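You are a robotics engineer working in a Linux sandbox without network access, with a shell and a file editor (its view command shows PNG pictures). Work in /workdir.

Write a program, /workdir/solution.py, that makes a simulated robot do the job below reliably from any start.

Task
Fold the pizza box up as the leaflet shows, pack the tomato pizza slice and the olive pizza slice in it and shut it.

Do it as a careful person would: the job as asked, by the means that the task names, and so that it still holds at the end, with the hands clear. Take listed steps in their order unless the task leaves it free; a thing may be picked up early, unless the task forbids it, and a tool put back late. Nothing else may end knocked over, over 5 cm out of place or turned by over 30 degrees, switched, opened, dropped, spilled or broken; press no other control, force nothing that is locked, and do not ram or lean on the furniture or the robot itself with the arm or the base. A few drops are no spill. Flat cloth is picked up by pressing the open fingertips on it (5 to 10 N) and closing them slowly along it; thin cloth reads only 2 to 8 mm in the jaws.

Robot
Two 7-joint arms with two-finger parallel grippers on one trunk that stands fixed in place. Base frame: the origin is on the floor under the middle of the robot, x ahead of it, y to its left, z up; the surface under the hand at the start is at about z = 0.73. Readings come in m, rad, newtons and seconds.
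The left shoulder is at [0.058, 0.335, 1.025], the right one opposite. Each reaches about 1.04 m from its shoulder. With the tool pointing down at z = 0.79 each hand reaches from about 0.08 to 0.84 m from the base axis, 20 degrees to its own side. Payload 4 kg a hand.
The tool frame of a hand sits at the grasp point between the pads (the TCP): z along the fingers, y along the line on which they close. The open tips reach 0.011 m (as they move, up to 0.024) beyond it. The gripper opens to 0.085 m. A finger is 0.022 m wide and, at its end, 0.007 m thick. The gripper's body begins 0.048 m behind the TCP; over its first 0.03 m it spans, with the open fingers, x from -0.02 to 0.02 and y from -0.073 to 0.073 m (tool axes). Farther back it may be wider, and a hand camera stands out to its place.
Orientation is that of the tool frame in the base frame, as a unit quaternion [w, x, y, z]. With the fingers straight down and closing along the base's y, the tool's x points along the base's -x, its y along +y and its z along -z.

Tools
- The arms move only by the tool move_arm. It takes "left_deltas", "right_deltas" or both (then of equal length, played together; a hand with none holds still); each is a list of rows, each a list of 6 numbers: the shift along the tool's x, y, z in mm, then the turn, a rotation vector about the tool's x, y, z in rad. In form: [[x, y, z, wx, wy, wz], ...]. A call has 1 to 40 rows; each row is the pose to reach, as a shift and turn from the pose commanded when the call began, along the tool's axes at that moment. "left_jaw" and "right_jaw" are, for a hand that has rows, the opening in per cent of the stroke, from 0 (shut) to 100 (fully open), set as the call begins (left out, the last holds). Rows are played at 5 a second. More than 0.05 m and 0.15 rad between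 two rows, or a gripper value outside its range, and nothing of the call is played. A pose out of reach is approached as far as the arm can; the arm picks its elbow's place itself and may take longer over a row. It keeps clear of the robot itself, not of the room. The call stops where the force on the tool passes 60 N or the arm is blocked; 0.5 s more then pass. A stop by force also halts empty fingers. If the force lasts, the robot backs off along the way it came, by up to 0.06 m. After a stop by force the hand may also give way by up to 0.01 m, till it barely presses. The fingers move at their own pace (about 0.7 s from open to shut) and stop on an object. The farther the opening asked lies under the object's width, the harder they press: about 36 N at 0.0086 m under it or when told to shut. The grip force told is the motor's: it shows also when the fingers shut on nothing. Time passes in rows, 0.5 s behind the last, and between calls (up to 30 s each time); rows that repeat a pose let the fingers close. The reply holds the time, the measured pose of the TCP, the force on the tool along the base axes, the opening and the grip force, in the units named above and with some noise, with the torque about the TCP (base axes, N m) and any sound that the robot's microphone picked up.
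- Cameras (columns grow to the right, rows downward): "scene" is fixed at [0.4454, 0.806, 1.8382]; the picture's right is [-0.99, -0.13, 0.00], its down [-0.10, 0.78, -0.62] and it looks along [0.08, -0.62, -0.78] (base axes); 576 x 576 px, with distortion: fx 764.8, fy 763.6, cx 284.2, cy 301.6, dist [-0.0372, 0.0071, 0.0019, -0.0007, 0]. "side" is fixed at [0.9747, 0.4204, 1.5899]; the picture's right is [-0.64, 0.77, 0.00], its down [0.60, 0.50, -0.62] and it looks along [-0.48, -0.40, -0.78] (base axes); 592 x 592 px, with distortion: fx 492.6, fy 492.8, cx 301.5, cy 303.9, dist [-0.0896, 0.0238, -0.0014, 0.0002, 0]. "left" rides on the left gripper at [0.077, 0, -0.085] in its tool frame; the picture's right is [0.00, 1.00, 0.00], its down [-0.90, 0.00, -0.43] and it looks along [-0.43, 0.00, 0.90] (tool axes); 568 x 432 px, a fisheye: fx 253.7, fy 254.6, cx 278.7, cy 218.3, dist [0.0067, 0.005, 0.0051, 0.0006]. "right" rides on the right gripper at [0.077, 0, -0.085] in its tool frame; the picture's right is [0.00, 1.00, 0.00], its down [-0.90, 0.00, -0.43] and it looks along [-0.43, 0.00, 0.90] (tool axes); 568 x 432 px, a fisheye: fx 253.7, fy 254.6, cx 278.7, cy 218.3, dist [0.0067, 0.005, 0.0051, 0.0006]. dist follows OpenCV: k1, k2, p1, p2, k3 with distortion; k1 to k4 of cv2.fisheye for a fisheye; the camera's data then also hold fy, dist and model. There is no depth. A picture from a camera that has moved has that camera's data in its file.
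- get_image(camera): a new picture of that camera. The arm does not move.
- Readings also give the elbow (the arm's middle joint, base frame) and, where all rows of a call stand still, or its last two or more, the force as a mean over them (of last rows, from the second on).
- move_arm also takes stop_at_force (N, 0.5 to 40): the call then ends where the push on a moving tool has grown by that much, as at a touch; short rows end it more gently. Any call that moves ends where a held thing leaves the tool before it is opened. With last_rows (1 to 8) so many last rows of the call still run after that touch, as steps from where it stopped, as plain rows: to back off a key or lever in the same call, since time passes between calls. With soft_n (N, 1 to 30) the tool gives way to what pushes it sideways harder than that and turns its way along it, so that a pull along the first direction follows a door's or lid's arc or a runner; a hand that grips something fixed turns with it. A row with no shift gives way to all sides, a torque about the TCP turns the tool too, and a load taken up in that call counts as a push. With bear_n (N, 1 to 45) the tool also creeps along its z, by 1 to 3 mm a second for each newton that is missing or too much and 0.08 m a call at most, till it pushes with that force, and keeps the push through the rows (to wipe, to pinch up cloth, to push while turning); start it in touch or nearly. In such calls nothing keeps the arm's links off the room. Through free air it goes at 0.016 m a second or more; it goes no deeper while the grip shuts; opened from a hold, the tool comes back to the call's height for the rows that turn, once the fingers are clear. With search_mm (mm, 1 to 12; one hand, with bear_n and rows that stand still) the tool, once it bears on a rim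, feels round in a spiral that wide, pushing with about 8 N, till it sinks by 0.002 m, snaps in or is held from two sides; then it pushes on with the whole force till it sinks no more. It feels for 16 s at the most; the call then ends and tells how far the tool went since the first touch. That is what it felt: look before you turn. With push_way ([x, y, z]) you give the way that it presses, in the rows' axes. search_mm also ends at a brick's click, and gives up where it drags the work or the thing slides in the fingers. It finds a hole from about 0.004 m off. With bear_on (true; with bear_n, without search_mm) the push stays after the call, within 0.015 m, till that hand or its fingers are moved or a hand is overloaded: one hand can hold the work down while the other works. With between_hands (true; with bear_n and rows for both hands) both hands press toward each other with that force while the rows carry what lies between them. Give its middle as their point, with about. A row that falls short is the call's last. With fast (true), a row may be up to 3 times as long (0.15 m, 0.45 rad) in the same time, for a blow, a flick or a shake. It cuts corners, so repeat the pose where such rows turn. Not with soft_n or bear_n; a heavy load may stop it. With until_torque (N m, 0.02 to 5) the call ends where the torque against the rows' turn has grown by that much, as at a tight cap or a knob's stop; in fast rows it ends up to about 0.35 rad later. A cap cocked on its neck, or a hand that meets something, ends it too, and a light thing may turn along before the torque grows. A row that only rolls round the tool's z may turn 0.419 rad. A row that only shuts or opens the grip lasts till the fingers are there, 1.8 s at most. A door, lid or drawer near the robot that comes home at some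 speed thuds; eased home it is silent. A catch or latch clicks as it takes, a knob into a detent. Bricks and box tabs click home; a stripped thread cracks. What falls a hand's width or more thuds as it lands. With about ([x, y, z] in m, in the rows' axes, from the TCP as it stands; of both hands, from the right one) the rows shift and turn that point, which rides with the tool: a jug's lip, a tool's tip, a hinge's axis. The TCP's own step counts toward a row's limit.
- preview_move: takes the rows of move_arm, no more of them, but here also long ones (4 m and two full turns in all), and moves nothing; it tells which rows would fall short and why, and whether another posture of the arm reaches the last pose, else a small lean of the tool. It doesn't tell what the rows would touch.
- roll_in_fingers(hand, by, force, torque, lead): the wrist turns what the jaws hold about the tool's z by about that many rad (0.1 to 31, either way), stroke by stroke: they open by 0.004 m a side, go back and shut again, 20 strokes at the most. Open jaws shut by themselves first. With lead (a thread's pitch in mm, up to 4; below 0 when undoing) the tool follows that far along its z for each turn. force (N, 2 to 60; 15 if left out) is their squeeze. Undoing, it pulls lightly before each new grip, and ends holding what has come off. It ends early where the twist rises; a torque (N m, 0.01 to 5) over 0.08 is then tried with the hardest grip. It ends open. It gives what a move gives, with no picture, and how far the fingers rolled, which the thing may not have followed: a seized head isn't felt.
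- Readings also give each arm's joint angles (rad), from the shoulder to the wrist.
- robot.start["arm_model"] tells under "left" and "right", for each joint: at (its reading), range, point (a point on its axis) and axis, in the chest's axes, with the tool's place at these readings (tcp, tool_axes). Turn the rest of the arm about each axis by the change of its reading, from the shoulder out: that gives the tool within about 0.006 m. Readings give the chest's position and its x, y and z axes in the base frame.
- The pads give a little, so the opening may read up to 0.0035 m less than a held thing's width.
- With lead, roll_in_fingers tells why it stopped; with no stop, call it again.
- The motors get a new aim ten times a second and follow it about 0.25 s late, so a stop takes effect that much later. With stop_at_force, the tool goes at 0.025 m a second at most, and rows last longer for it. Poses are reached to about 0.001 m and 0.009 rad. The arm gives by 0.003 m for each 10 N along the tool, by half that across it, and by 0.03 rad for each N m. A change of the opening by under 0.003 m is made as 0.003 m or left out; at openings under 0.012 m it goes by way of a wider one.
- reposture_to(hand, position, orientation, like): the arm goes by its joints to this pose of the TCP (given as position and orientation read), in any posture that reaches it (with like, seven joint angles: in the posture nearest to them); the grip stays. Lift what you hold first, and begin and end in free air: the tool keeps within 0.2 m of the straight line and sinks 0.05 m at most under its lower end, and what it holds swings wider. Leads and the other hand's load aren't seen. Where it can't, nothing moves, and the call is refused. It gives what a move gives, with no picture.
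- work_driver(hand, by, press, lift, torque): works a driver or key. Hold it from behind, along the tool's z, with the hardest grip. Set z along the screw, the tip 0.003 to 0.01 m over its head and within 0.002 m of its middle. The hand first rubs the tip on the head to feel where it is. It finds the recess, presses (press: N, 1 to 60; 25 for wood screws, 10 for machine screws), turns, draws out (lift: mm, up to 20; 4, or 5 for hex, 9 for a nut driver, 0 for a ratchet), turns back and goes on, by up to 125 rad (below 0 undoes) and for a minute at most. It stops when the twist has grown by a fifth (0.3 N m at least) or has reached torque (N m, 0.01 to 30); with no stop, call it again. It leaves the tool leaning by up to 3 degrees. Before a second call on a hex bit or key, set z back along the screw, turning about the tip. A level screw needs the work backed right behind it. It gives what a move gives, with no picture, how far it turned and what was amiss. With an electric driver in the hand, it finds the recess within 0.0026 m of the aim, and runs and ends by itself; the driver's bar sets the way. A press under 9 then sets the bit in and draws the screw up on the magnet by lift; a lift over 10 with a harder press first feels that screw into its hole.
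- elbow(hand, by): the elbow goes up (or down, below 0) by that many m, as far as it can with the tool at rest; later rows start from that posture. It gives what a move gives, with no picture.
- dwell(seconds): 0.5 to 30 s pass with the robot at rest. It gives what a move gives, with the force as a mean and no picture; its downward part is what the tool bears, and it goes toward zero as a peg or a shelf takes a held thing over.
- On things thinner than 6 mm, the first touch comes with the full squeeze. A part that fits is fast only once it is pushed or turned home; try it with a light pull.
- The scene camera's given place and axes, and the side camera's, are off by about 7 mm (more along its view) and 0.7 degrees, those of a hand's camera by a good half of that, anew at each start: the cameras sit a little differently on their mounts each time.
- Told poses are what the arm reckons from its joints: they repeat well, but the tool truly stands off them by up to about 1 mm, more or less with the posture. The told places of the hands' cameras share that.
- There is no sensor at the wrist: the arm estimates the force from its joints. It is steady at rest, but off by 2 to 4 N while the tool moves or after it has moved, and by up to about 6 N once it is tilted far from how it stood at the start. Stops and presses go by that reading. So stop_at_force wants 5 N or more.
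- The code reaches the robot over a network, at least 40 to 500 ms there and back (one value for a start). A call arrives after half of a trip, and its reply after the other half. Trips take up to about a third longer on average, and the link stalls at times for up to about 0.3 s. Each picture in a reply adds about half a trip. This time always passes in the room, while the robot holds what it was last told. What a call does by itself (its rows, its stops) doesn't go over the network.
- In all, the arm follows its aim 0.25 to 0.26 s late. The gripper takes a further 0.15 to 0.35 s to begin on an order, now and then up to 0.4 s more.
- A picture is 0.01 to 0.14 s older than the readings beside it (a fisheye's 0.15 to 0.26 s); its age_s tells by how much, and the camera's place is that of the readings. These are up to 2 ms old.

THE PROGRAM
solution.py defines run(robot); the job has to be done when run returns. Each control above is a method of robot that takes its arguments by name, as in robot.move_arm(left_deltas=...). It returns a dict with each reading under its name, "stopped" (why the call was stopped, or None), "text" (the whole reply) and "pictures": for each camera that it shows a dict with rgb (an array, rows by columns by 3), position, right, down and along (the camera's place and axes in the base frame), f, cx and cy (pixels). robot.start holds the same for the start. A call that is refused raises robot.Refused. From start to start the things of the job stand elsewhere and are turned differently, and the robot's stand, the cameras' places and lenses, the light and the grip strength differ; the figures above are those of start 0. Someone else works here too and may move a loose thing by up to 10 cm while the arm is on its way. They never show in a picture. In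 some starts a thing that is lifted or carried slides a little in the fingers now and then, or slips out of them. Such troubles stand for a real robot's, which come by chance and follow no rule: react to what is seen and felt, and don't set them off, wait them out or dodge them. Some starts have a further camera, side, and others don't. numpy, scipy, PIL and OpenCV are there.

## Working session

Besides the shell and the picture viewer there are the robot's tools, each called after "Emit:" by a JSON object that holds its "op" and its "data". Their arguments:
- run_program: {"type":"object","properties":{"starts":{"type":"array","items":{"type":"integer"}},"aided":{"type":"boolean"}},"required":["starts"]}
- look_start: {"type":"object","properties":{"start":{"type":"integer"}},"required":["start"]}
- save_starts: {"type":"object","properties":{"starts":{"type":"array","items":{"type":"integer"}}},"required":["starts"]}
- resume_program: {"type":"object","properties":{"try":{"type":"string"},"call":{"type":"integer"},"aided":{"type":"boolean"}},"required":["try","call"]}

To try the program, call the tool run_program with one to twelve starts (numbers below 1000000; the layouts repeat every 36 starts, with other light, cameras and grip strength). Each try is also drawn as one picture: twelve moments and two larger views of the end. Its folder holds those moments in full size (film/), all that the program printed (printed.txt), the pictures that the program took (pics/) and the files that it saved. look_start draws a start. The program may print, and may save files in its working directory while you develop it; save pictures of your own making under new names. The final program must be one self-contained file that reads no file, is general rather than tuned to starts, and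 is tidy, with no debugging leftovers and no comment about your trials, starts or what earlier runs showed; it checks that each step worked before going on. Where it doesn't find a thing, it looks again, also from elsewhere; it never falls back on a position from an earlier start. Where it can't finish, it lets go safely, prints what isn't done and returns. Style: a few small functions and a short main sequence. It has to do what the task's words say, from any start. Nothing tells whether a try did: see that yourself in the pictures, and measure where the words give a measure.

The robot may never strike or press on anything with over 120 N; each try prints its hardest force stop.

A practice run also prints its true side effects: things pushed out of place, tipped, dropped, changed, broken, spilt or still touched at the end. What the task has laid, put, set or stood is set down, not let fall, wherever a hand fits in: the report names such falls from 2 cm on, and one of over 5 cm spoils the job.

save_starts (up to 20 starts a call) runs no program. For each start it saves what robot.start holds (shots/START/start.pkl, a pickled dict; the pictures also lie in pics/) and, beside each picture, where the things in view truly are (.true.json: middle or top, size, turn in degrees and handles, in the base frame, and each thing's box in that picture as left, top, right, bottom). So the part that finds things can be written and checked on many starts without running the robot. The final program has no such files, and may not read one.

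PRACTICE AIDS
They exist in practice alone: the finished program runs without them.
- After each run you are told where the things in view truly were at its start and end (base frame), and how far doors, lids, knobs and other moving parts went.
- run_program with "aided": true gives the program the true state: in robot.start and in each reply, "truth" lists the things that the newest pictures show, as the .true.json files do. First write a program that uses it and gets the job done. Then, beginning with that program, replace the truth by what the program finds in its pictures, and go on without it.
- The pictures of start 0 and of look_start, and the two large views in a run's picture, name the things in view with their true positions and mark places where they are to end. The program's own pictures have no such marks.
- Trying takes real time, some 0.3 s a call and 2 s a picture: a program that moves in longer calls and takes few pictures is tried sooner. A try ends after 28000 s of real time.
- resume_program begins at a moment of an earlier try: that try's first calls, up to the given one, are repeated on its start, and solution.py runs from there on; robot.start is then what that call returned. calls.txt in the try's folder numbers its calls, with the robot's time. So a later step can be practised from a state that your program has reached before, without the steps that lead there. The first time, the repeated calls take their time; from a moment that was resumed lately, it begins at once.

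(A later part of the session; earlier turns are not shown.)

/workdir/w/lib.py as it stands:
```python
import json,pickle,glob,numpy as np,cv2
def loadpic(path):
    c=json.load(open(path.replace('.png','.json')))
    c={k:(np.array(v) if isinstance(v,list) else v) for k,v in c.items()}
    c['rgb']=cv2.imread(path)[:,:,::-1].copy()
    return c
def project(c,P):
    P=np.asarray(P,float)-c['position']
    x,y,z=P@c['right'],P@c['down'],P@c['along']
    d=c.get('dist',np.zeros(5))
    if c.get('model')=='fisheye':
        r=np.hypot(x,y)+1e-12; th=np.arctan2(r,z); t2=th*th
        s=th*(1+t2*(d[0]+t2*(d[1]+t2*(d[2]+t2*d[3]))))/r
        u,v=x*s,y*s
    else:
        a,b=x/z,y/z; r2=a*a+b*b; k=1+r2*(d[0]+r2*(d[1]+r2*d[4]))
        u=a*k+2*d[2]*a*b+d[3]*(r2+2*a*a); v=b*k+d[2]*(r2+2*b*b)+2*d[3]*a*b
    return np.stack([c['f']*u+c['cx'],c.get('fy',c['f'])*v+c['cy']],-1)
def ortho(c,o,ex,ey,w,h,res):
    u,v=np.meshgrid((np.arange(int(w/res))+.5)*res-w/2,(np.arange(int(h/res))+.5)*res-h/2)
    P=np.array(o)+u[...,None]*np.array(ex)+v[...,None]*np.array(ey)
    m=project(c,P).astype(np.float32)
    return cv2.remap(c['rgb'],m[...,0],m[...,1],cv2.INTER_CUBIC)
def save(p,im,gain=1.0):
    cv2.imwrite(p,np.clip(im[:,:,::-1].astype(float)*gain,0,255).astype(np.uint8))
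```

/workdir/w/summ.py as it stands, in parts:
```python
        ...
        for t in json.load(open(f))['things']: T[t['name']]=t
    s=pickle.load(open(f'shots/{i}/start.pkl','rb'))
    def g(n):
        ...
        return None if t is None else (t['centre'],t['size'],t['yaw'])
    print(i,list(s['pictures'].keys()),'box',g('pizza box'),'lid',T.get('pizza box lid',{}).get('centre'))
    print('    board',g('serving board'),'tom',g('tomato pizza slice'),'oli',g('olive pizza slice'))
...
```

View /workdir/w/a.png

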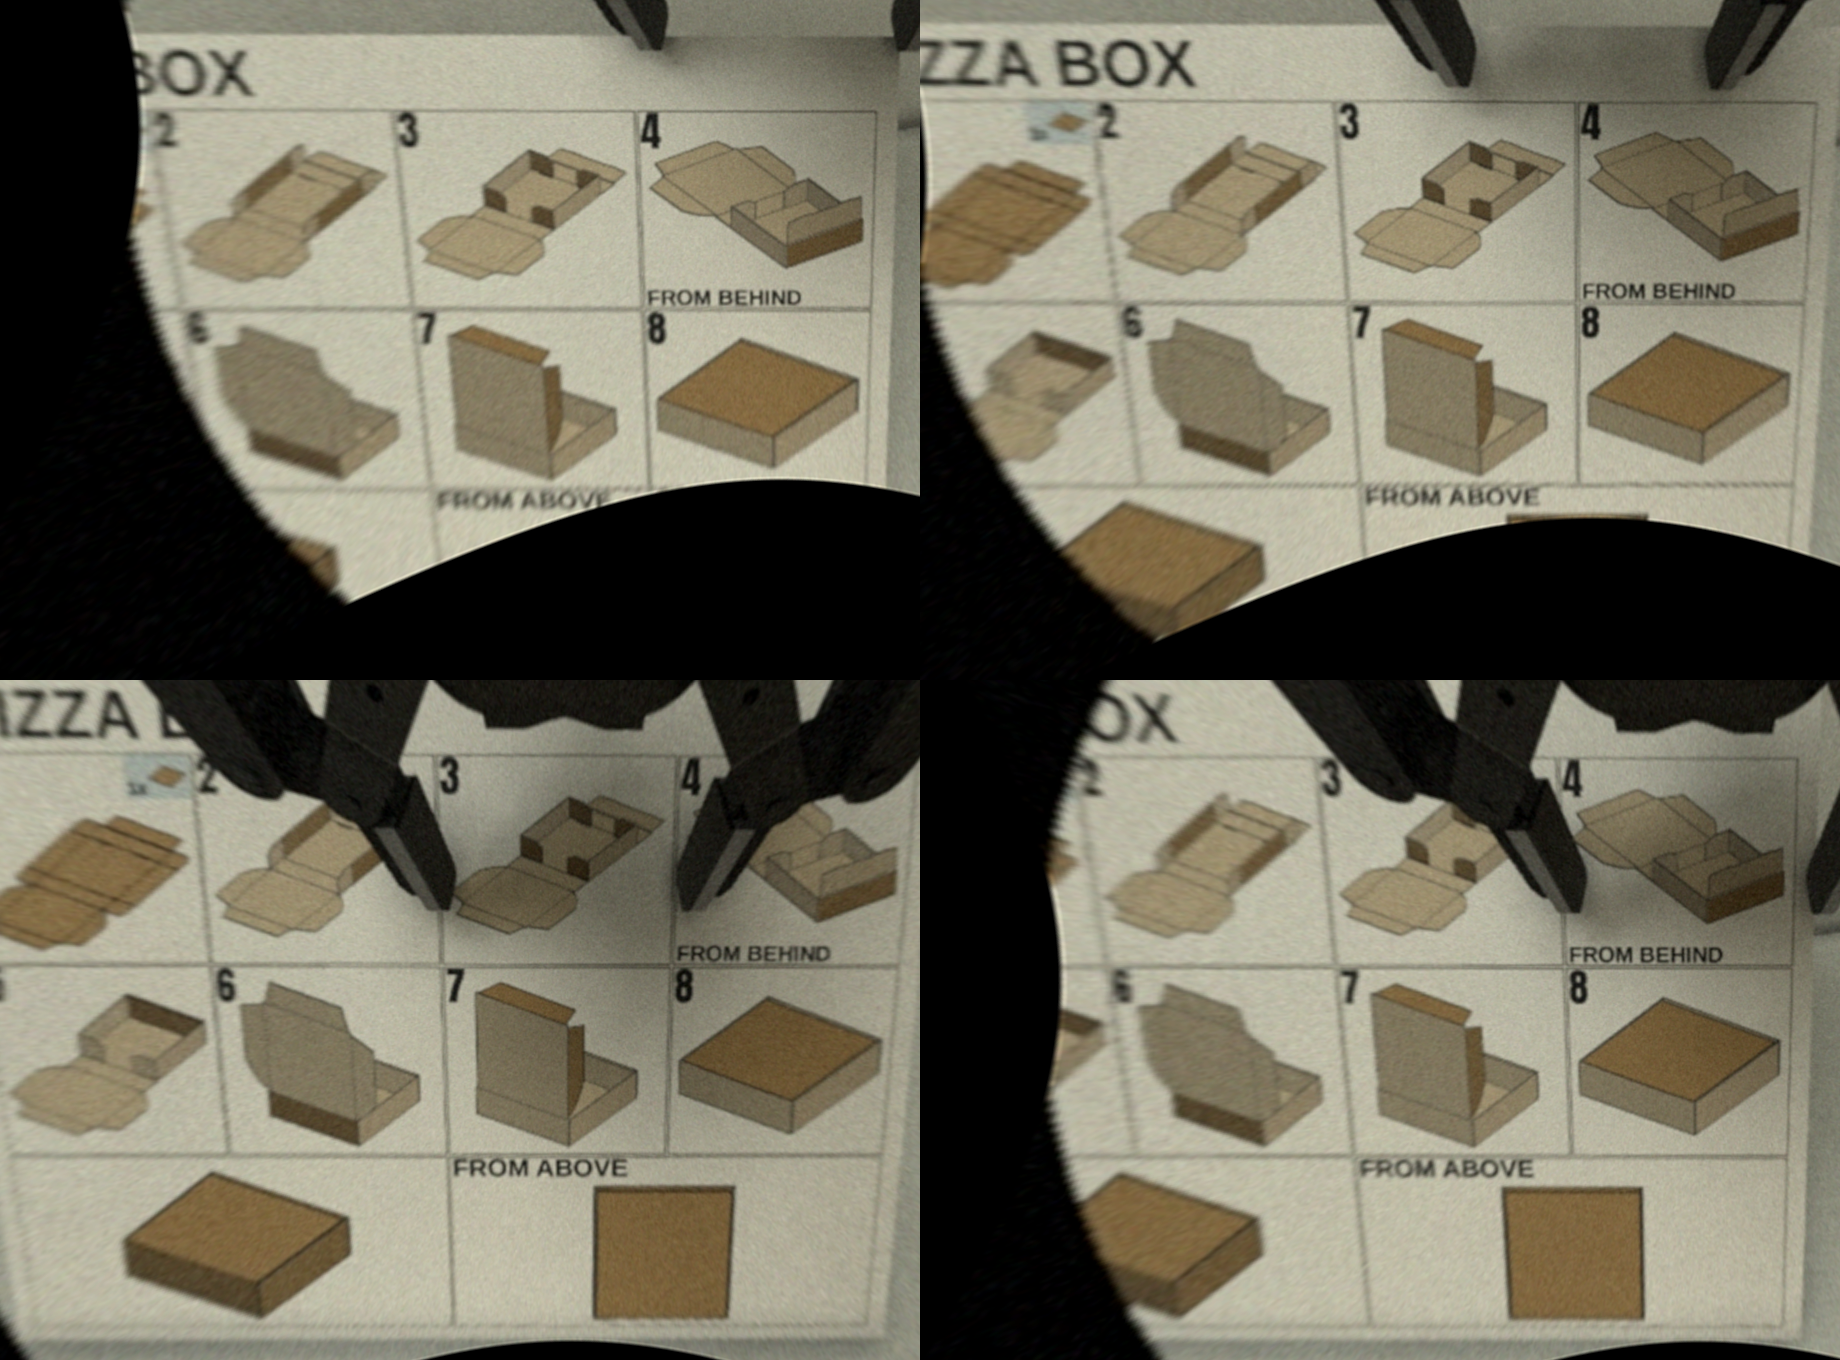

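```bash
cd /workdir; python3 - <<'E'
import sys; sys.path.insert(0,'w')
from lib import *
# average pivots in box frame over all starts
acc={}
for i in range(36):
    T={}
    for f in glob.glob(f'shots/{i}/pics/*.true.json'):
        for t in json.load(open(f))['things']: T[t['name']]=t
    b=T['pizza box']; c=np.array(b['centre'])
    A=[];B=[]
    if 'pizza box back wall' in T and 'pizza box inner wall' in T:
        far=T.get('pizza box lid',T['pizza box back wall'])
        d=np.array(far['centre'])-np.array(T['pizza box inner wall']['centre']); a=np.arctan2(d[1],d[0])-np.pi/2
    else: a=np.radians(b['yaw'])
    R=np.array([[np.cos(a),-np.sin(a),0],[np.sin(a),np.cos(a),0],[0,0,1]])
    for n,t in T.items():
        if n.startswith('pizza box ') and 'pivot' in t:
            for k in ('centre','pivot','axis'):
                acc.setdefault(n,{}).setdefault(k,[]).append(R.T@(np.array(t[k])-(c if k!='axis' else 0)))
            if 'handles' in t: acc[n].setdefault('h',[]).append(R.T@(np.array(t['handles'][0])-c))
            acc[n].setdefault('so',[]).append(np.array(t['shut_open'])/1000)
np.set_printoptions(suppress=True,precision=1)
for n,d in acc.items(): print(n,len(d['centre']),{k:np.mean(v,0)*1000 for k,v in d.items()})
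fs=sorted(glob.glob('runs/003_start0/pics/*right.png'))
a=np.radians(170.8); ex=np.array([np.cos(a),np.sin(a),0]); ey=np.array([-np.sin(a),np.cos(a),0])
ims=[]
for i in (6,8,9):
    im=ortho(loadpic(fs[i]),np.array([0.588,-0.156,0.732])+ey*0.08,ey,ex,0.64,0.32,0.0004)
    ims.append(im)
save('w/a.png',np.vstack(ims),1.6)
E
```

```text
pizza box right side 29 {'centre': array([117.2,  -0.1,   0. ]), 'pivot': array([91. , -0.1,  0. ]), 'axis': array([    0.1, -1000.7,     0. ]), 'so': array([90.,  0.])}
pizza box right back ear 26 {'centre': array([116.7, 119.9,   0. ]), 'pivot': array([117.5,  92.3,   0. ]), 'axis': array([1000.8,    0. ,    0. ]), 'h': array([112.5, 141.2,   0. ]), 'so': array([90.,  0.])}
pizza box back wall 36 {'centre': array([  0.1, 120.6,   0. ]), 'pivot': array([-0. , 94.7,  0. ]), 'axis': array([1000.2,   -0. ,    0. ]), 'so': array([90.,  0.])}
pizza box right front ear 19 {'centre': array([ 116.7, -121.6,    0. ]), 'pivot': array([117.5, -92.2,   0. ]), 'axis': array([-1000.7,    -1. ,     0. ]), 'h': array([ 112.5, -144.3,    0. ]), 'so': array([90.,  0.])}
pizza box right lid wing 9 {'centre': array([108.3, 241.4,   0. ]), 'pivot': array([ 87.4, 238. ,   0. ]), 'axis': array([    0.7, -1000.6,     0. ]), 'h': array([124.5, 253.7,   0. ]), 'so': array([90.,  0.])}
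pizza box front wall 33 {'centre': array([  -0.1, -120.8,    0. ]), 'pivot': array([ -0.1, -94.6,   0. ]), 'axis': array([-1000.2,    -0.2,     0. ]), 'so': array([90.,  0.])}
pizza box lid 20 {'centre': array([  0.1, 237.8,   0. ]), 'pivot': array([  0.1, 146.7,   0. ]), 'axis': array([1000.5,   -0. ,    0. ]), 'so': array([90.,  0.])}
pizza box left side 36 {'centre': array([-117.1,    0. ,    0. ]), 'pivot': array([-91. ,   0.1,   0. ]), 'axis': array([   0. , 1000.2,    0. ]), 'so': array([90.,  0.])}
pizza box left back ear 34 {'centre': array([-116.6,  120. ,    0. ]), 'pivot': array([-117.5,   92.2,    0. ]), 'axis': array([1000.1,   -0.2,    0. ]), 'h': array([-106.2,  141.2,    0. ]), 'so': array([90.,  0.])}
pizza box wall top 33 {'centre': array([  -0.1, -149.1,    0. ]), 'pivot': array([  -0.1, -146.8,    0. ]), 'axis': array([-1000.1,    -0.2,     0. ]), 'so': array([90.,  0.])}
pizza box inner wall 25 {'centre': array([  -0.1, -177. ,    0. ]), 'pivot': array([   0. , -151.4,    0. ]), 'axis': array([-1000.3,    -1.4,     0. ]), 'h': array([   0. , -194.9,    0. ]), 'so': array([90.,  0.])}
pizza box left front ear 29 {'centre': array([-116.7, -121.5,    0. ]), 'pivot': array([-117.4,  -92.2,    0. ]), 'axis': array([-1000.3,     0.4,     0. ]), 'h': array([-106. , -144.1,    0. ]), 'so': array([90.,  0.])}
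pizza box left lid wing 16 {'centre': array([-108. ,  241.6,    0. ]), 'pivot': array([-87.1, 238.2,   0. ]), 'axis': array([  0.9, 999.7,   0. ]), 'h': array([-124.1,  254.1,    0. ]), 'so': array([90.,  0.])}
pizza box lid flap 2 {'centre': array([  0.4, 350.4,   0. ]), 'pivot': array([  0.2, 328.2,   0. ]), 'axis': array([999. ,   0.2,   0. ]), 'h': array([  0.4, 365.4,   0. ]), 'so': array([90.,  0.])}
```

View /workdir/w/a.png

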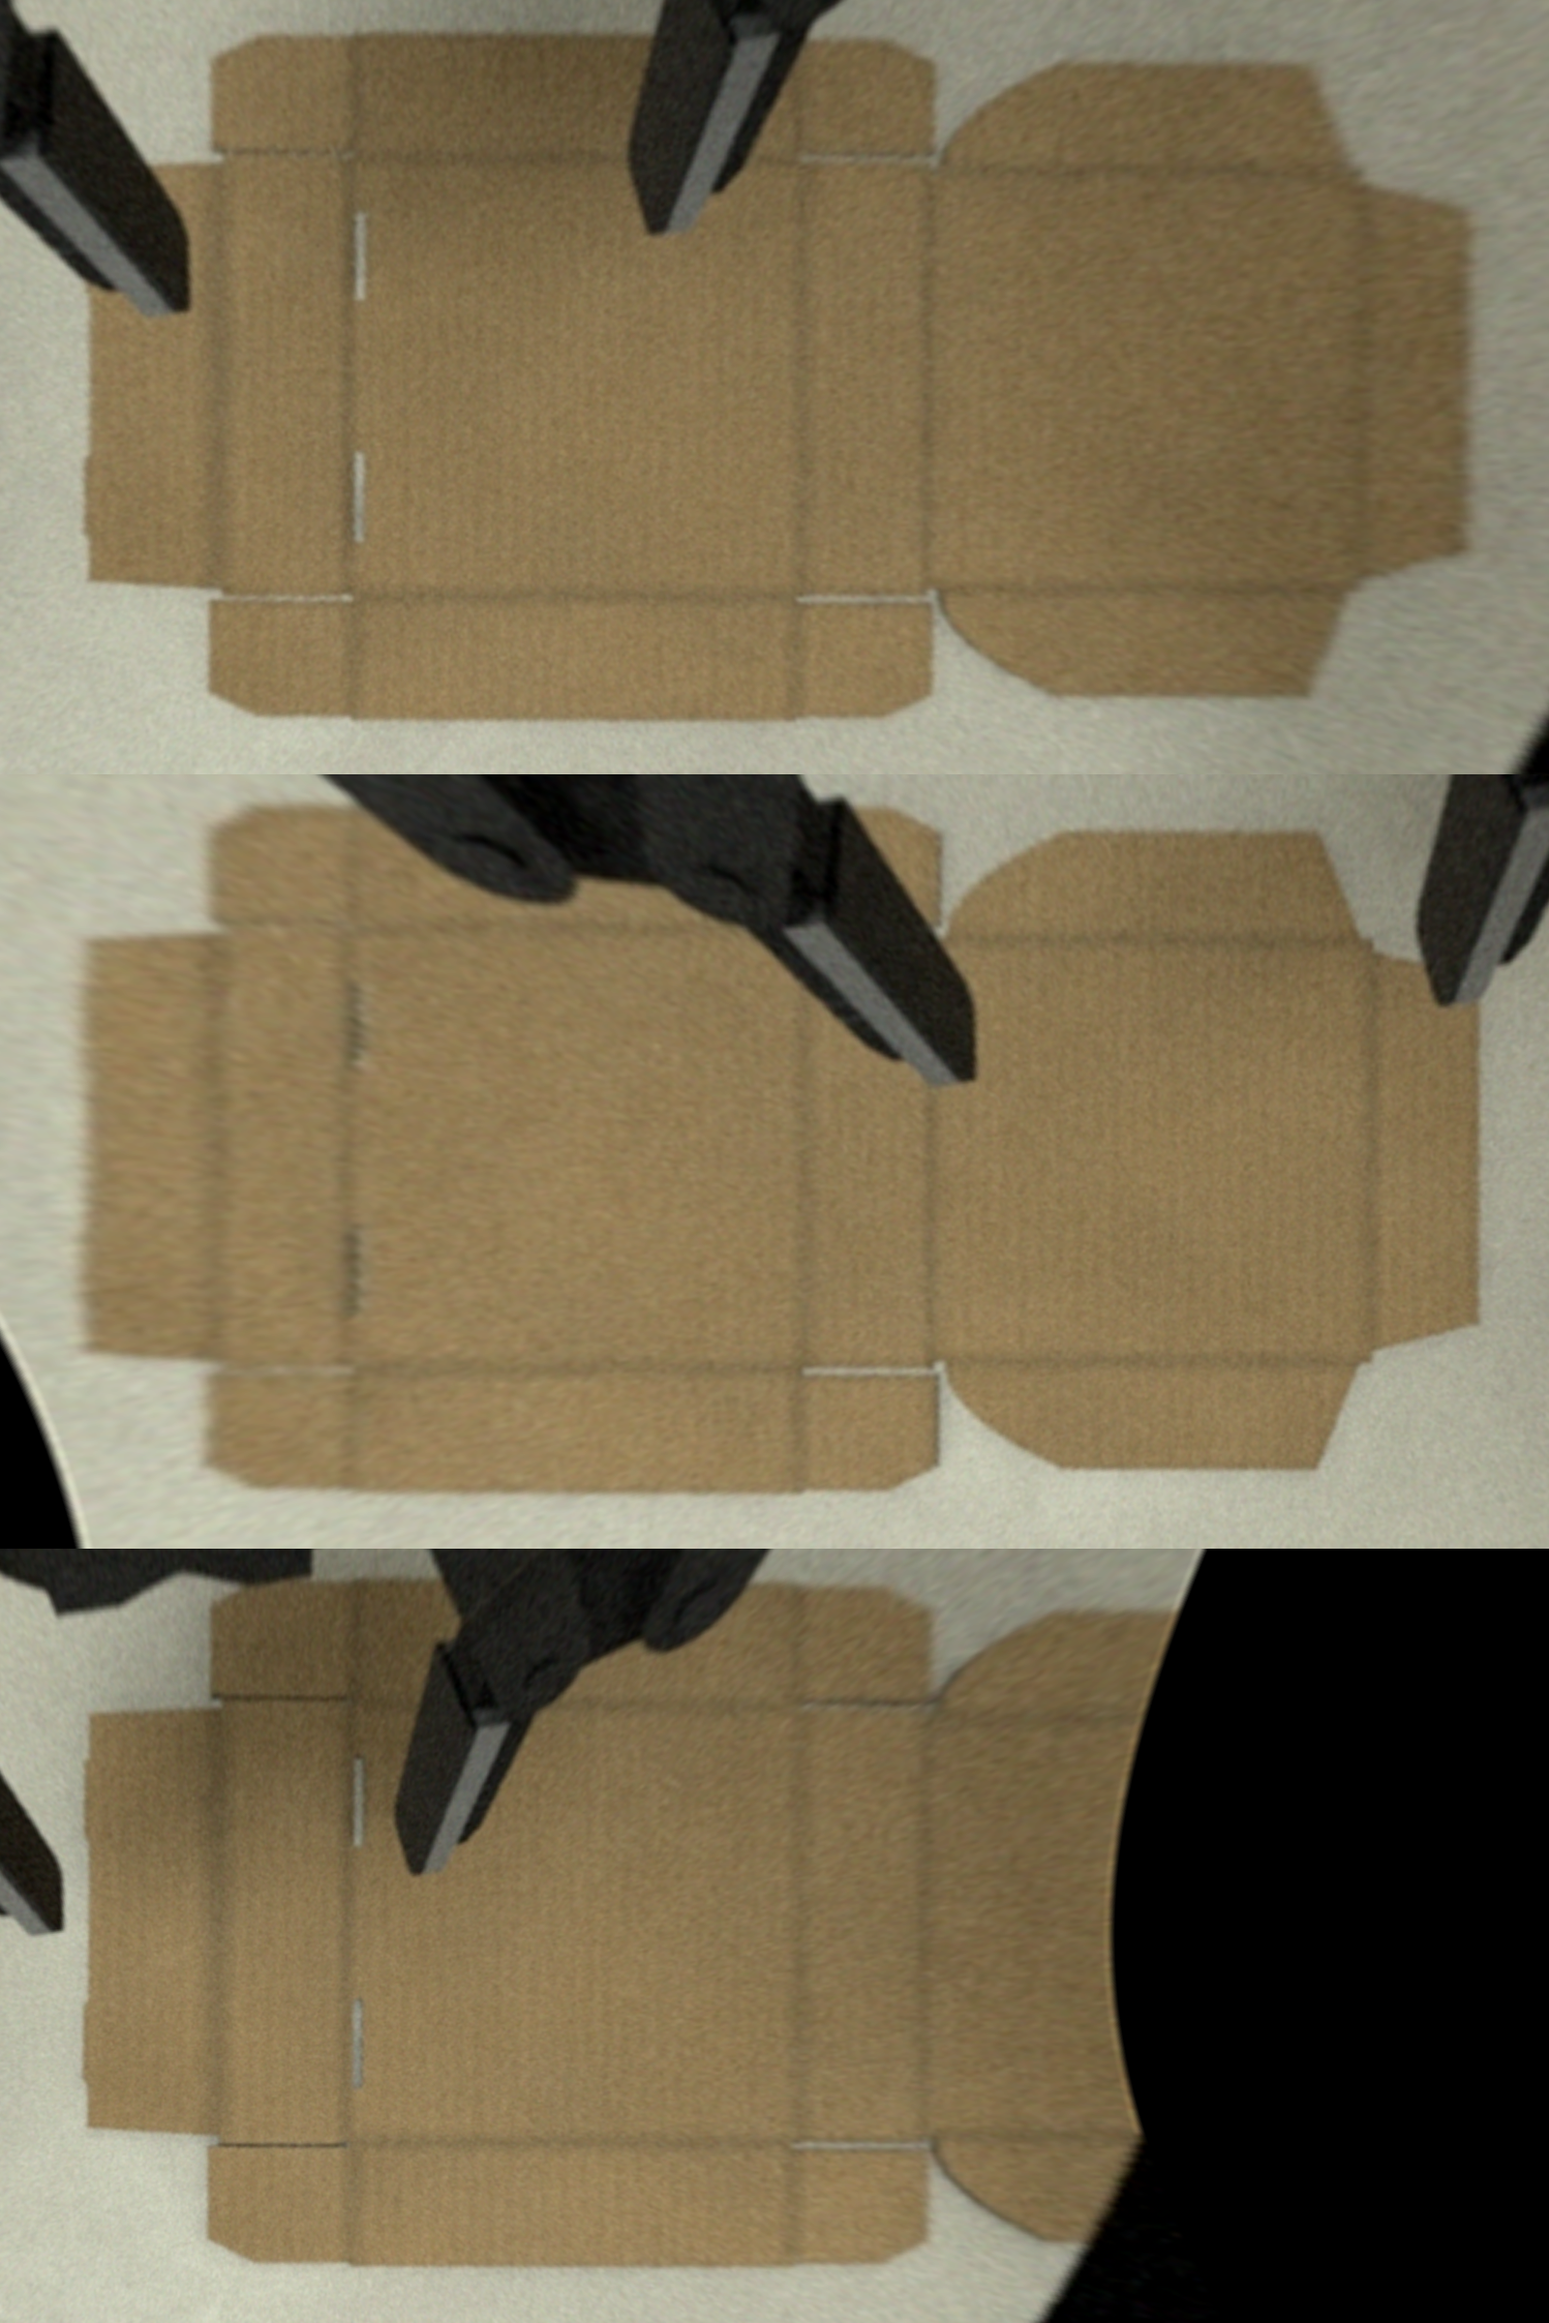

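```bash
cd /workdir; python3 - <<'E'
import sys; sys.path.insert(0,'w')
from lib import *
ims=[]
for i in range(36):
    s=pickle.load(open(f'shots/{i}/start.pkl','rb'))
    L=[]
    for cam in ('scene','side'):
        L.append(ortho(s['pictures'][cam],[0.52,-0.1,0.731],[0,-1,0],[-1,0,0],1.28,0.84,0.004).astype(float))
    w=[(l.sum(2)>0)[...,None]*1.0 for l in L]
    im=np.clip((L[0]+L[1])/np.maximum(w[0]+w[1],1)*1.7,0,255).astype(np.uint8).copy()
    for x in (0.2,0.4,0.6,0.8): cv2.line(im,(0,int((0.94-x)/0.004)),(6,int((0.94-x)/0.004)),(255,0,0),1)
    cv2.line(im,(int(0.54/0.004),0),(int(0.54/0.004),210),(255,0,0),1)
    cv2.putText(im,str(i),(5,20),0,0.6,(255,255,0),2)
    ims.append(im)
save('w/a.png',np.vstack([np.hstack(ims[j*6:j*6+6]) for j in range(6)]))
E
```

```text
(no output)
```

View /workdir/w/a.png

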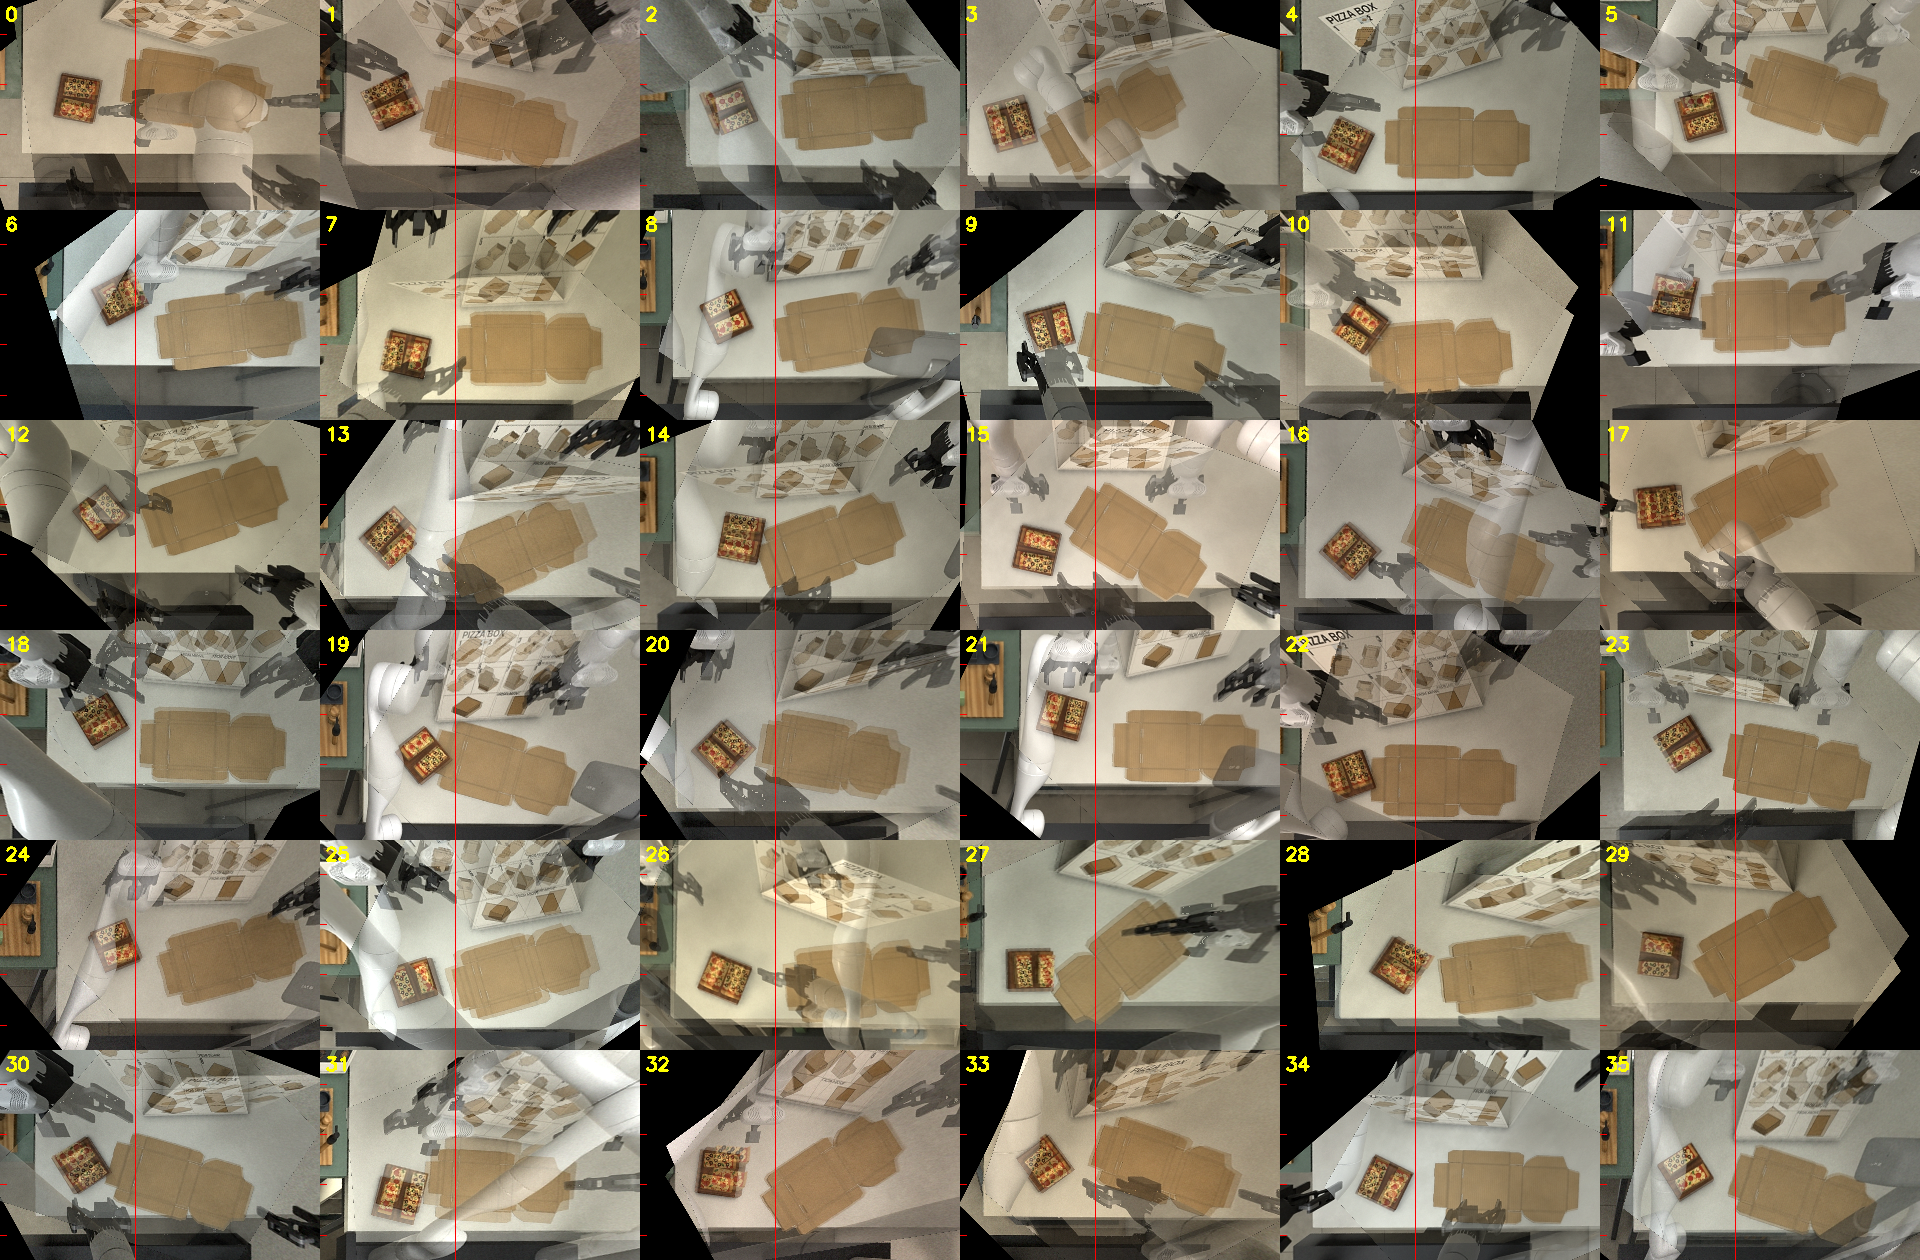

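```bash
cd /workdir; cat > w/core.py <<'E'
import numpy as np, cv2, json
from scipy.spatial.transform import Rotation as Rot
np.set_printoptions(suppress=True, precision=4, linewidth=200)
A=np.array
def unit(v): v=np.asarray(v,float); return v/np.linalg.norm(v)
def rot(axis,deg): return Rot.from_rotvec(unit(axis)*np.radians(deg)).as_matrix()
def tool(z,y):
    z=unit(z); y=np.asarray(y,float); y=unit(y-z*(y@z)); return np.column_stack([np.cross(y,z),y,z])
def tip(w): return 0.011+np.sqrt(0.05715**2-(w/2-0.0054)**2)-0.0434
class Bot:
    def __init__(s,robot):
        s.r=robot; s.last=robot.start; s.cmd={h:s.meas(h) for h in('left','right')}; s.T={}; s.note(robot.start); s.n=0
    def note(s,r):
        t=r.get('truth')
        if t:
            for x in (t['things'] if isinstance(t,dict) else t): s.T[x['name']]=x
    def meas(s,h):
        q=s.last[h+'_orientation']; return A(s.last[h+'_position']),Rot.from_quat([q[1],q[2],q[3],q[0]]).as_matrix()
    def F(s,h): return A(s.last[h+'_contact_force'])
    def call(s,name,**kw):
        r=getattr(s.r,name)(**kw); s.n+=1
        if 't' in r and 'left_position' in r: s.last=r
        s.note(r); return r
    def move(s,v=0.2,w=0.6,hold=0,jaws={},log=True,opt={},**paths):
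        paths={h:([p] if isinstance(p,tuple) else list(p)) for h,p in paths.items()}
        n=max(len(p) for p in paths.values())
        for p in paths.values(): p+= [p[-1]]*(n-len(p))
        seq={h:[] for h in paths}; prev={h:s.cmd[h] for h in paths}
        for i in range(n):
            d={h:(A(paths[h][i][0])-prev[h][0],Rot.from_matrix(prev[h][1].T@paths[h][i][1]).as_rotvec()) for h in paths}
            k=int(np.ceil(max(max(np.linalg.norm(a)/(v*0.2),np.linalg.norm(b)/(w*0.2),1) for a,b in d.values())-1e-6))
            for h in paths:
                seq[h]+=[(prev[h][0]+d[h][0]*(j+1)/k,prev[h][1]@Rot.from_rotvec(d[h][1]*(j+1)/k).as_matrix()) for j in range(k)]
                prev[h]=(A(paths[h][i][0]),paths[h][i][1])
        for h in paths: seq[h]+=[seq[h][-1]]*hold
        N=len(next(iter(seq.values())))
        for a in range(0,N,40):
            kw=dict(opt)
            for h in paths:
                p0,R0=s.cmd[h]
                kw[h+'_deltas']=[[*(R0.T@(p-p0)*1000),*Rot.from_matrix(R0.T@R).as_rotvec()] for p,R in seq[h][a:a+40]]
                if h in jaws: kw[h+'_jaw']=float(jaws[h])/0.85
            r=s.call('move_arm',**kw); bad=False
            for h in paths:
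                want=seq[h][a:a+40][-1]; m=s.meas(h)
                e=np.linalg.norm(m[0]-want[0]); ea=Rot.from_matrix(m[1].T@want[1]).magnitude()
                off=r['stopped'] or e>0.008 or ea>0.06 or 'bear_n' in opt or 'soft_n' in opt
                s.cmd[h]=m if off else want
                bad=bad or r['stopped'] or e>0.008 or ea>0.06
                if log: print(s.n,'t%.0f'%r['t'],h,m[0],'err',np.round((m[0]-want[0])*1000,1),'%.3f'%ea,'F',s.F(h),'w',r[h+'_gripper_width'],r['stopped'] or '',[l for l in r['text'].split('\n') if not l.startswith(('t:','left_','right_','chest','left joints','right joints'))] or '')
            if bad: return False
        return True
    def pic(s,c): return s.call('get_image',camera=c)['pictures'][c]
    def angles(s):
        print('   ANG',{n[10:]:t['now'] for n,t in s.T.items() if 'now' in t and abs(t['now'])>0.5},'box',s.T['pizza box']['centre'],s.T['pizza box']['yaw'],s.T['pizza box']['tilt'])
DOWN=np.diag([-1.,1,-1])
E
cat > w/e1.py <<'E'
def run(robot):
    b=Bot(robot)
    print(type(robot.start['truth']))
    # right hand vertical, left camera looks at it
    Rr=rot([0,0,1],90)@DOWN
    Rl=tool([0,-np.cos(0.44),-np.sin(0.44)],[1,0,0])
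    if Rl[2,0]>0: Rl=Rl@np.diag([-1,-1,1])
    cam=A([0.42,0.13,1.0])
    b.move(right=(A([0.42,-0.2,0.93]),DOWN),left=(cam-Rl@A([0.077,0,-0.085]),Rl))
    for Rr in (DOWN,rot([0,0,1],90)@DOWN):
        for j in (85,0):
            b.move(right=(A([0.42,-0.17,0.90]),Rr),jaws={'right':j},hold=5)
            b.pic('left'); print(b.last['right_joint angles'],b.last['right_position'],b.last['right_orientation'])
    b.move(left=(A([0.4,0.3,1.0]),DOWN))
    for j in (85,60,40,20,0):
        b.move(right=(A([0.3,-0.58,0.77]),DOWN),jaws={'right':j},hold=4)
        b.move(right=(A([0.3,-0.58,0.73]),DOWN),v=0.01,opt=dict(stop_at_force=6))
        print(b.last['text'] if j==85 else '')
        b.call('dwell',seconds=0.5); print(j,b.meas('right')[0],b.F('right'),'tip model',tip(j/1000))
        b.move(right=(A([0.3,-0.58,0.77]),DOWN))
E
cat w/core.py w/e1.py > solution.py
```

```text
(no output)
```

Emit:
{"op": "run_program", "data": {"starts": [4], "aided": true}}

```text
start 4: the program ran to its end; ended at 114 s after 30 calls; force stops 0; side effects: pressed on wallx- with the arm or base; picture: runs/005_start4/film.png
truly, at the start (base frame, m): pizza box middle [0.367, -0.083, 0.731], turned 180.0 degrees; tomato pizza slice middle [0.317, 0.289, 0.75], turned 62.0 degrees; pizza box inside top [0.367, -0.084, 0.732], turned 180.0 degrees; olive pizza slice middle [0.394, 0.251, 0.75], turned 67.0 degrees; serving board middle [0.355, 0.27, 0.736], turned -26.0 degrees; bottle pump middle [0.501, 0.57, 0.796], turned 0.0 degrees; pizza box left side middle [0.484, -0.084, 0.731], turned to 0.0 degrees (shut 90.0, open 0.0); pizza box left front ear middle [0.485, 0.038, 0.731], turned to -0.0 degrees (shut 90.0, open 0.0); pizza box left back ear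 middle [0.483, -0.204, 0.731], turned to 0.0 degrees (shut 90.0, open 0.0); pizza box front wall middle [0.368, 0.038, 0.731], turned to -0.0 degrees (shut 90.0, open 0.0); pizza box back wall middle [0.366, -0.204, 0.731], turned to -0.0 degrees (shut 90.0, open 0.0); pizza box leaflet middle [0.732, -0.117, 0.863], turned -72.0 degrees; pizza box wall top middle [0.368, 0.066, 0.731], turned to -0.0 degrees (shut 90.0, open 0.0); pizza box inner wall middle [0.369, 0.094, 0.731], turned to -0.0 degrees (shut 90.0, open 0.0); pizza box right side middle [0.25, -0.082, 0.731], turned to 0.0 degrees (shut 90.0, open 0.0); palm brush middle [0.58, 0.575, 0.774], turned 90.0 degrees
truly, at the end (base frame, m): pizza box middle [0.367, -0.083, 0.731], turned 180.0 degrees; tomato pizza slice middle [0.317, 0.289, 0.75], turned 62.0 degrees; pizza box inside top [0.367, -0.084, 0.732], turned 180.0 degrees; olive pizza slice middle [0.394, 0.251, 0.75], turned 67.0 degrees; pizza box lid flap middle [0.365, -0.434, 0.731], turned to 0.0 degrees (shut 90.0, open 0.0); pizza box right lid wing middle [0.257, -0.324, 0.731], turned to 0.0 degrees (shut 90.0, open 0.0); pizza box lid middle [0.365, -0.321, 0.731], turned to 0.0 degrees (shut 90.0, open 0.0); pizza box left lid wing middle [0.474, -0.325, 0.731], turned to 0.0 degrees (shut 90.0, open 0.0); serving board middle [0.355, 0.27, 0.736], turned -26.0 degrees; pizza box back wall middle [0.366, -0.204, 0.731], turned to -0.0 degrees (shut 90.0, open 0.0); pizza box right back ear middle [0.25, -0.202, 0.731], turned to 0.0 degrees (shut 90.0, open 0.0); bottle pump middle [0.501, 0.57, 0.796], turned 0.0 degrees; pizza box left back ear middle [0.483, -0.204, 0.731], turned to 0.0 degrees (shut 90.0, open 0.0);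 pizza box inner wall middle [0.369, 0.094, 0.731], turned to -0.0 degrees (shut 90.0, open 0.0); pizza box wall top middle [0.368, 0.066, 0.731], turned to -0.0 degrees (shut 90.0, open 0.0); pizza box front wall middle [0.368, 0.038, 0.731], turned to -0.0 degrees (shut 90.0, open 0.0)
truly, parts that move: pizza box left side turns from 90 (shut) to 0 (open) degrees: 0 at the start, 0 to 0 on the way, 0 at the end; pizza box left front ear turns from 90 (shut) to 0 (open) degrees: -0 at the start, -0 to -0 on the way, -0 at the end; pizza box left back ear turns from 90 (shut) to 0 (open) degrees: 0 at the start, 0 to 0 on the way, 0 at the end; pizza box front wall turns from 90 (shut) to 0 (open) degrees: -0 at the start, -0 to -0 on the way, -0 at the end; pizza box back wall turns from 90 (shut) to 0 (open) degrees: -0 at the start, -0 to -0 on the way, -0 at the end; pizza box wall top turns from 90 (shut) to 0 (open) degrees: -0 at the start, -0 to -0 on the way, -0 at the end; pizza box inner wall turns from 90 (shut) to 0 (open) degrees: -0 at the start, -0 to -0 on the way, -0 at the end; pizza box right side turns from 90 (shut) to 0 (open) degrees: 0 at the start, 0 to 0 on the way, 0 at the end
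0.208 F [-0.4 -1.3  1.5] w 0.0199 stopped in row 1 (right hand): the arm was blocked (upper arm on something outside); the commanded pose is now the measured one ['the right upper arm leant on something, up to 113 N', 'hardest press of base, trunk or arm so far: 121 N', 'stops so far: 12', 'stopped in row 1 (right hand): the arm was blocked (upper arm on something outside); the commanded pose is now the measured one']

20 [ 0.3146 -0.4866  0.7742] [-0.5 -1.3  1.5] tip model 0.02456457232350647
26 t91 right [ 0.3146 -0.4866  0.7742] err [14.6 93.4  4.2] 0.275 F [-0.4 -1.2  1.5] w 0.0199 stopped in row 1 (right hand): the arm was blocked (upper arm on something outside); the commanded pose is now the measured one ['the right upper arm leant on something, up to 111 N', 'hardest press of base, trunk or arm so far: 121 N', 'stops so far: 14', 'stopped in row 1 (right hand): the arm was blocked (upper arm on something outside); the commanded pose is now the measured one']
27 t96 right [ 0.3144 -0.487   0.7738] err [14.4 93.   3.8] 0.271 F [-0.2 -1.5  1.6] w 0.0199 stopped in row 1 (right hand): the arm was blocked (upper arm on something outside); the commanded pose is now the measured one ['the right upper arm leant on something, up to 113 N', 'hardest press of base, trunk or arm so far: 121 N', 'stops so far: 15', 'stopped in row 1 (right hand): the arm was blocked (upper arm on something outside); the commanded pose is now the measured one']
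28 t101 right [ 0.3144 -0.4876  0.7737] err [11.1 70.9 33.6] 0.211 F [-0.3 -1.3  1.4] w 0.0 stopped in row 1 (right hand): the arm was blocked (upper arm on something outside); the commanded pose is now the measured one ['the right upper arm leant on something, up to 113 N', 'hardest press of base, trunk or arm so far: 121 N', 'stops so far: 16', 'stopped in row 1 (right hand): the arm was blocked (upper arm on something outside); the commanded pose is now the measured one']

0 [ 0.3144 -0.4876  0.7737] [-0.3 -1.2  1.4] tip model 0.024494309908812496
30 t110 right [ 0.3144 -0.4876  0.7737] err [14.4 92.4  3.7] 0.273 F [-0.3 -1.2  1.4] w 0.0 stopped in row 1 (right hand): the arm was blocked (upper arm on something outside); the commanded pose is now the measured one ['the right upper arm leant on something, up to 111 N', 'hardest press of base, trunk or arm so far: 121 N', 'stops so far: 18', 'stopped in row 1 (right hand): the arm was blocked (upper arm on something outside); the commanded pose is now the measured one']
```

```bash
cd /workdir; cut -c1-420 runs/005_start4/printed.txt | head -50; cat runs/005_start4/calls.txt | head -20
```

```text
<class 'list'>
1 t5 right [ 0.4202 -0.2002  0.9297] err [ 0.2 -0.2 -0.3] 0.000 F [-1.4  0.9  2. ] w 0.0852  
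1 t5 left [0.42   0.0203 1.033 ] err [ 0.   0.  -0.5] 0.008 F [-0.1  1.8  1.5] w 0.0852  
2 t7 right [ 0.42   -0.1708  0.9   ] err [ 0.  -0.8  0. ] 0.000 F [-0.4 -0.9  1.3] w 0.0852  
[0.183, 0.403, -0.307, 1.897, 0.157, 0.864, 2.573] [0.42, -0.1708, 0.9] [0.0, 0.0, 1.0, 0.0]
4 t10 right [ 0.42   -0.1708  0.8999] err [ 0.  -0.8 -0.1] 0.002 F [-0.5 -1.   1.3] w 0.0  
[0.183, 0.403, -0.307, 1.897, 0.157, 0.864, 2.573] [0.42, -0.1708, 0.8999] [0.0, -0.001, 1.0, 0.0]
6 t16 right [ 0.42   -0.1706  0.8999] err [ 0.  -0.6 -0.1] 0.006 F [-1.2  1.7  1.6] w 0.0852  
[-0.312, 1.365, -1.944, 1.883, 1.253, 1.852, 3.056] [0.42, -0.1706, 0.8999] [0.002, -0.707, 0.708, -0.002]
8 t19 right [ 0.42   -0.1706  0.8999] err [ 0.  -0.6 -0.1] 0.006 F [-1.3  1.7  1.7] w 0.0  
[-0.312, 1.365, -1.944, 1.883, 1.253, 1.852, 3.056] [0.42, -0.1706, 0.8999] [0.002, -0.707, 0.708, -0.002]
10 t24 left [0.3998 0.2998 1.    ] err [-0.2 -0.2  0. ] 0.003 F [0.5 0.9 0.4] w 0.0852  
11 t28 right [ 0.3266 -0.476   0.7967] err [ 26.6 104.   26.7] 0.354 F [-0.3 -0.5  0.1] w 0.0848 stopped in row 13 (right hand): the arm was blocked (upper arm on something outside); the commanded pose is now the measured one ['the right upper arm leant on something, up to 21 N', 'stops so far: 1', 'stopped in row 13 (right hand): the arm was blocked (upper arm on something outside); the commanded pose is now the mea
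12 t38 right [ 0.3231 -0.4891  0.786 ] err [13.1 51.9 31. ] 0.177 F [-0.5 -0.9  0.7] w 0.0848 stopped in row 16 (right hand): the arm was blocked (upper arm on something outside); the commanded pose is now the measured one ['the right upper arm leant on something, up to 72 N', 'hardest press of base, trunk or arm so far: 72 N', 'stops so far: 2', 'stopped in row 16 (right hand): the arm was blocked (upper arm on some
t: 37.7
left_position: [0.3995, 0.3016, 0.9996]
left_orientation: [0.0, 0.0, 1.0, -0.002]
left_contact_force: [0.1, 0.8, -0.5]
left_moment: [-0.13, -0.04, 0.03]
left_gripper_width: 0.0852
left_grasp_force: 0.0
left_joint angles: [-0.787, 1.025, -1.97, 1.847, 0.927, 1.749, 1.909]
left_elbow: [0.302, 0.5929, 1.2479]
right_position: [0.3231, -0.4891, 0.786]
right_orientation: [-0.003, -0.154, 0.988, 0.002]
right_contact_force: [-0.5, -0.9, 0.7]
right_moment: [0.28, -0.22, -0.05]
right_gripper_width: 0.0848
right_grasp_force: 0.0
right_joint angles: [-1.344, 1.534, -1.773, 2.262, 1.403, 1.703, 2.519]
right_elbow: [0.1421, -0.742, 1.047]
right joints allow a turn about the tool's z of: [6.283, -0.524]
the right upper arm leant on something, up to 72 N
chest position: [-0.0002, 0.002, 1.0248]
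chest axes: [[1.0, 0.0, 0.0005], [0.0, 1.0, -0.0021], [-0.0005, 0.0021, 1.0]]
hardest press of base, trunk or arm so far: 72 N
stops so far: 2
stopped in row 16 (right hand): the arm was blocked (upper arm on something outside); the commanded pose is now the measured one
85 [ 0.3231 -0.4891  0.786 ] [-0.5 -0.8  0.7] tip model 0.011070823548674578
14 t40 right [ 0.3233 -0.4896  0.7856] err [23.3 90.4 15.6] 0.305 F [-0.9 -0.3  1.7] w 0.0848 stopped in row 2 (right hand): the arm was blocked (upper arm on something outside); the commanded pose is now the measured one ['the right upper arm leant on something, up to 73 N', 'hardest press of base, trunk or arm so far: 72 N', 'stops so far: 3', 'stopped in row 2 (right hand): the arm was blocked (upper arm on someth
15 t42 right [ 0.3232 -0.4898  0.7851] err [23.2 90.2 15.1] 0.301 F [-1.  -0.1  1.7] w 0.06 stopped in row 2 (right hand): the arm was blocked (upper arm on something outside); the commanded pose is now the measured one ['the right upper arm leant on something, up to 72 N', 'hardest press of base, trunk or arm so far: 72 N', 'stops so far: 4', 'stopped in row 2 (right hand): the arm was blocked (upper arm on somethin
16 t47 right [ 0.3208 -0.4868  0.7819] err [14.5 68.6 36.9] 0.209 F [-0.3 -1.1  0.4] w 0.06 stopped in row 6 (right hand): the arm was blocked (upper arm on something outside); the commanded pose is now the measured one ['the right upper arm leant on something, up to 88 N', 'hardest press of base, trunk or arm so far: 88 N', 'stops so far: 5', 'stopped in row 6 (right hand): the arm was blocked (upper arm on somethin

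60 [ 0.3212 -0.4872  0.7817] [-0.3 -0.9  0.5] tip model 0.01918451802624504
18 t53 right [ 0.3161 -0.4857  0.7767] err [16.1 94.3  6.7] 0.275 F [ 0.2 -1.3  1.4] w 0.06 stopped in row 3 (right hand): the arm was blocked (upper arm on something outside); the commanded pose is now the measured one ['the right upper arm leant on something, up to 127 N', 'hardest press of base, trunk or arm so far: 121 N', 'stops so far: 6', 'stopped in row 3 (right hand): the arm was blocked (upper arm on someth
19 t58 right [ 0.3152 -0.4854  0.7759] err [15.2 94.6  5.9] 0.273 F [-0.2 -1.4  1.3] w 0.0396 stopped in row 1 (right hand): the arm was blocked (upper arm on something outside); the commanded pose is now the measured one ['the right upper arm leant on something, up to 113 N', 'hardest press of base, trunk or arm so far: 121 N', 'stops so far: 7', 'stopped in row 1 (right hand): the arm was blocked (upper arm on some
20 t62 right [ 0.3149 -0.4856  0.7754] err [11.  69.9 33.5] 0.204 F [-0.2 -1.4  1.3] w 0.04 stopped in row 1 (right hand): the arm was blocked (upper arm on something outside); the commanded pose is now the measured one ['the right upper arm leant on something, up to 113 N', 'hardest press of base, trunk or arm so far: 121 N', 'stops so far: 8', 'stopped in row 1 (right hand): the arm was blocked (upper arm on someth

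40 [ 0.3149 -0.4856  0.7754] [-0.2 -1.4  1.2] tip model 0.022853619790924103
22 t72 right [ 0.3151 -0.4858  0.7752] err [15.1 94.2  5.2] 0.275 F [-0.2 -1.5  1.2] w 0.04 stopped in row 1 (right hand): the arm was blocked (upper arm on something outside); the commanded pose is now the measured one ['the right upper arm leant on something, up to 112 N', 'hardest press of base, trunk or arm so far: 121 N', 'stops so far: 10', 'stopped in row 1 (right hand): the arm was blocked (upper arm on somet
1 4.9 s move_arm
2 7.1 s move_arm
3 7.5 s get_image
4 10.4 s move_arm
5 10.8 s get_image
6 15.6 s move_arm
7 16.0 s get_image
8 19.2 s move_arm
9 19.5 s get_image
10 23.7 s move_arm
11 27.8 s move_arm
12 37.7 s move_arm
13 39.0 s dwell
14 40.5 s move_arm
15 42.0 s move_arm
16 46.9 s move_arm
17 48.2 s dwell
18 52.7 s move_arm
19 57.6 s move_arm
20 62.5 s move_arm
```

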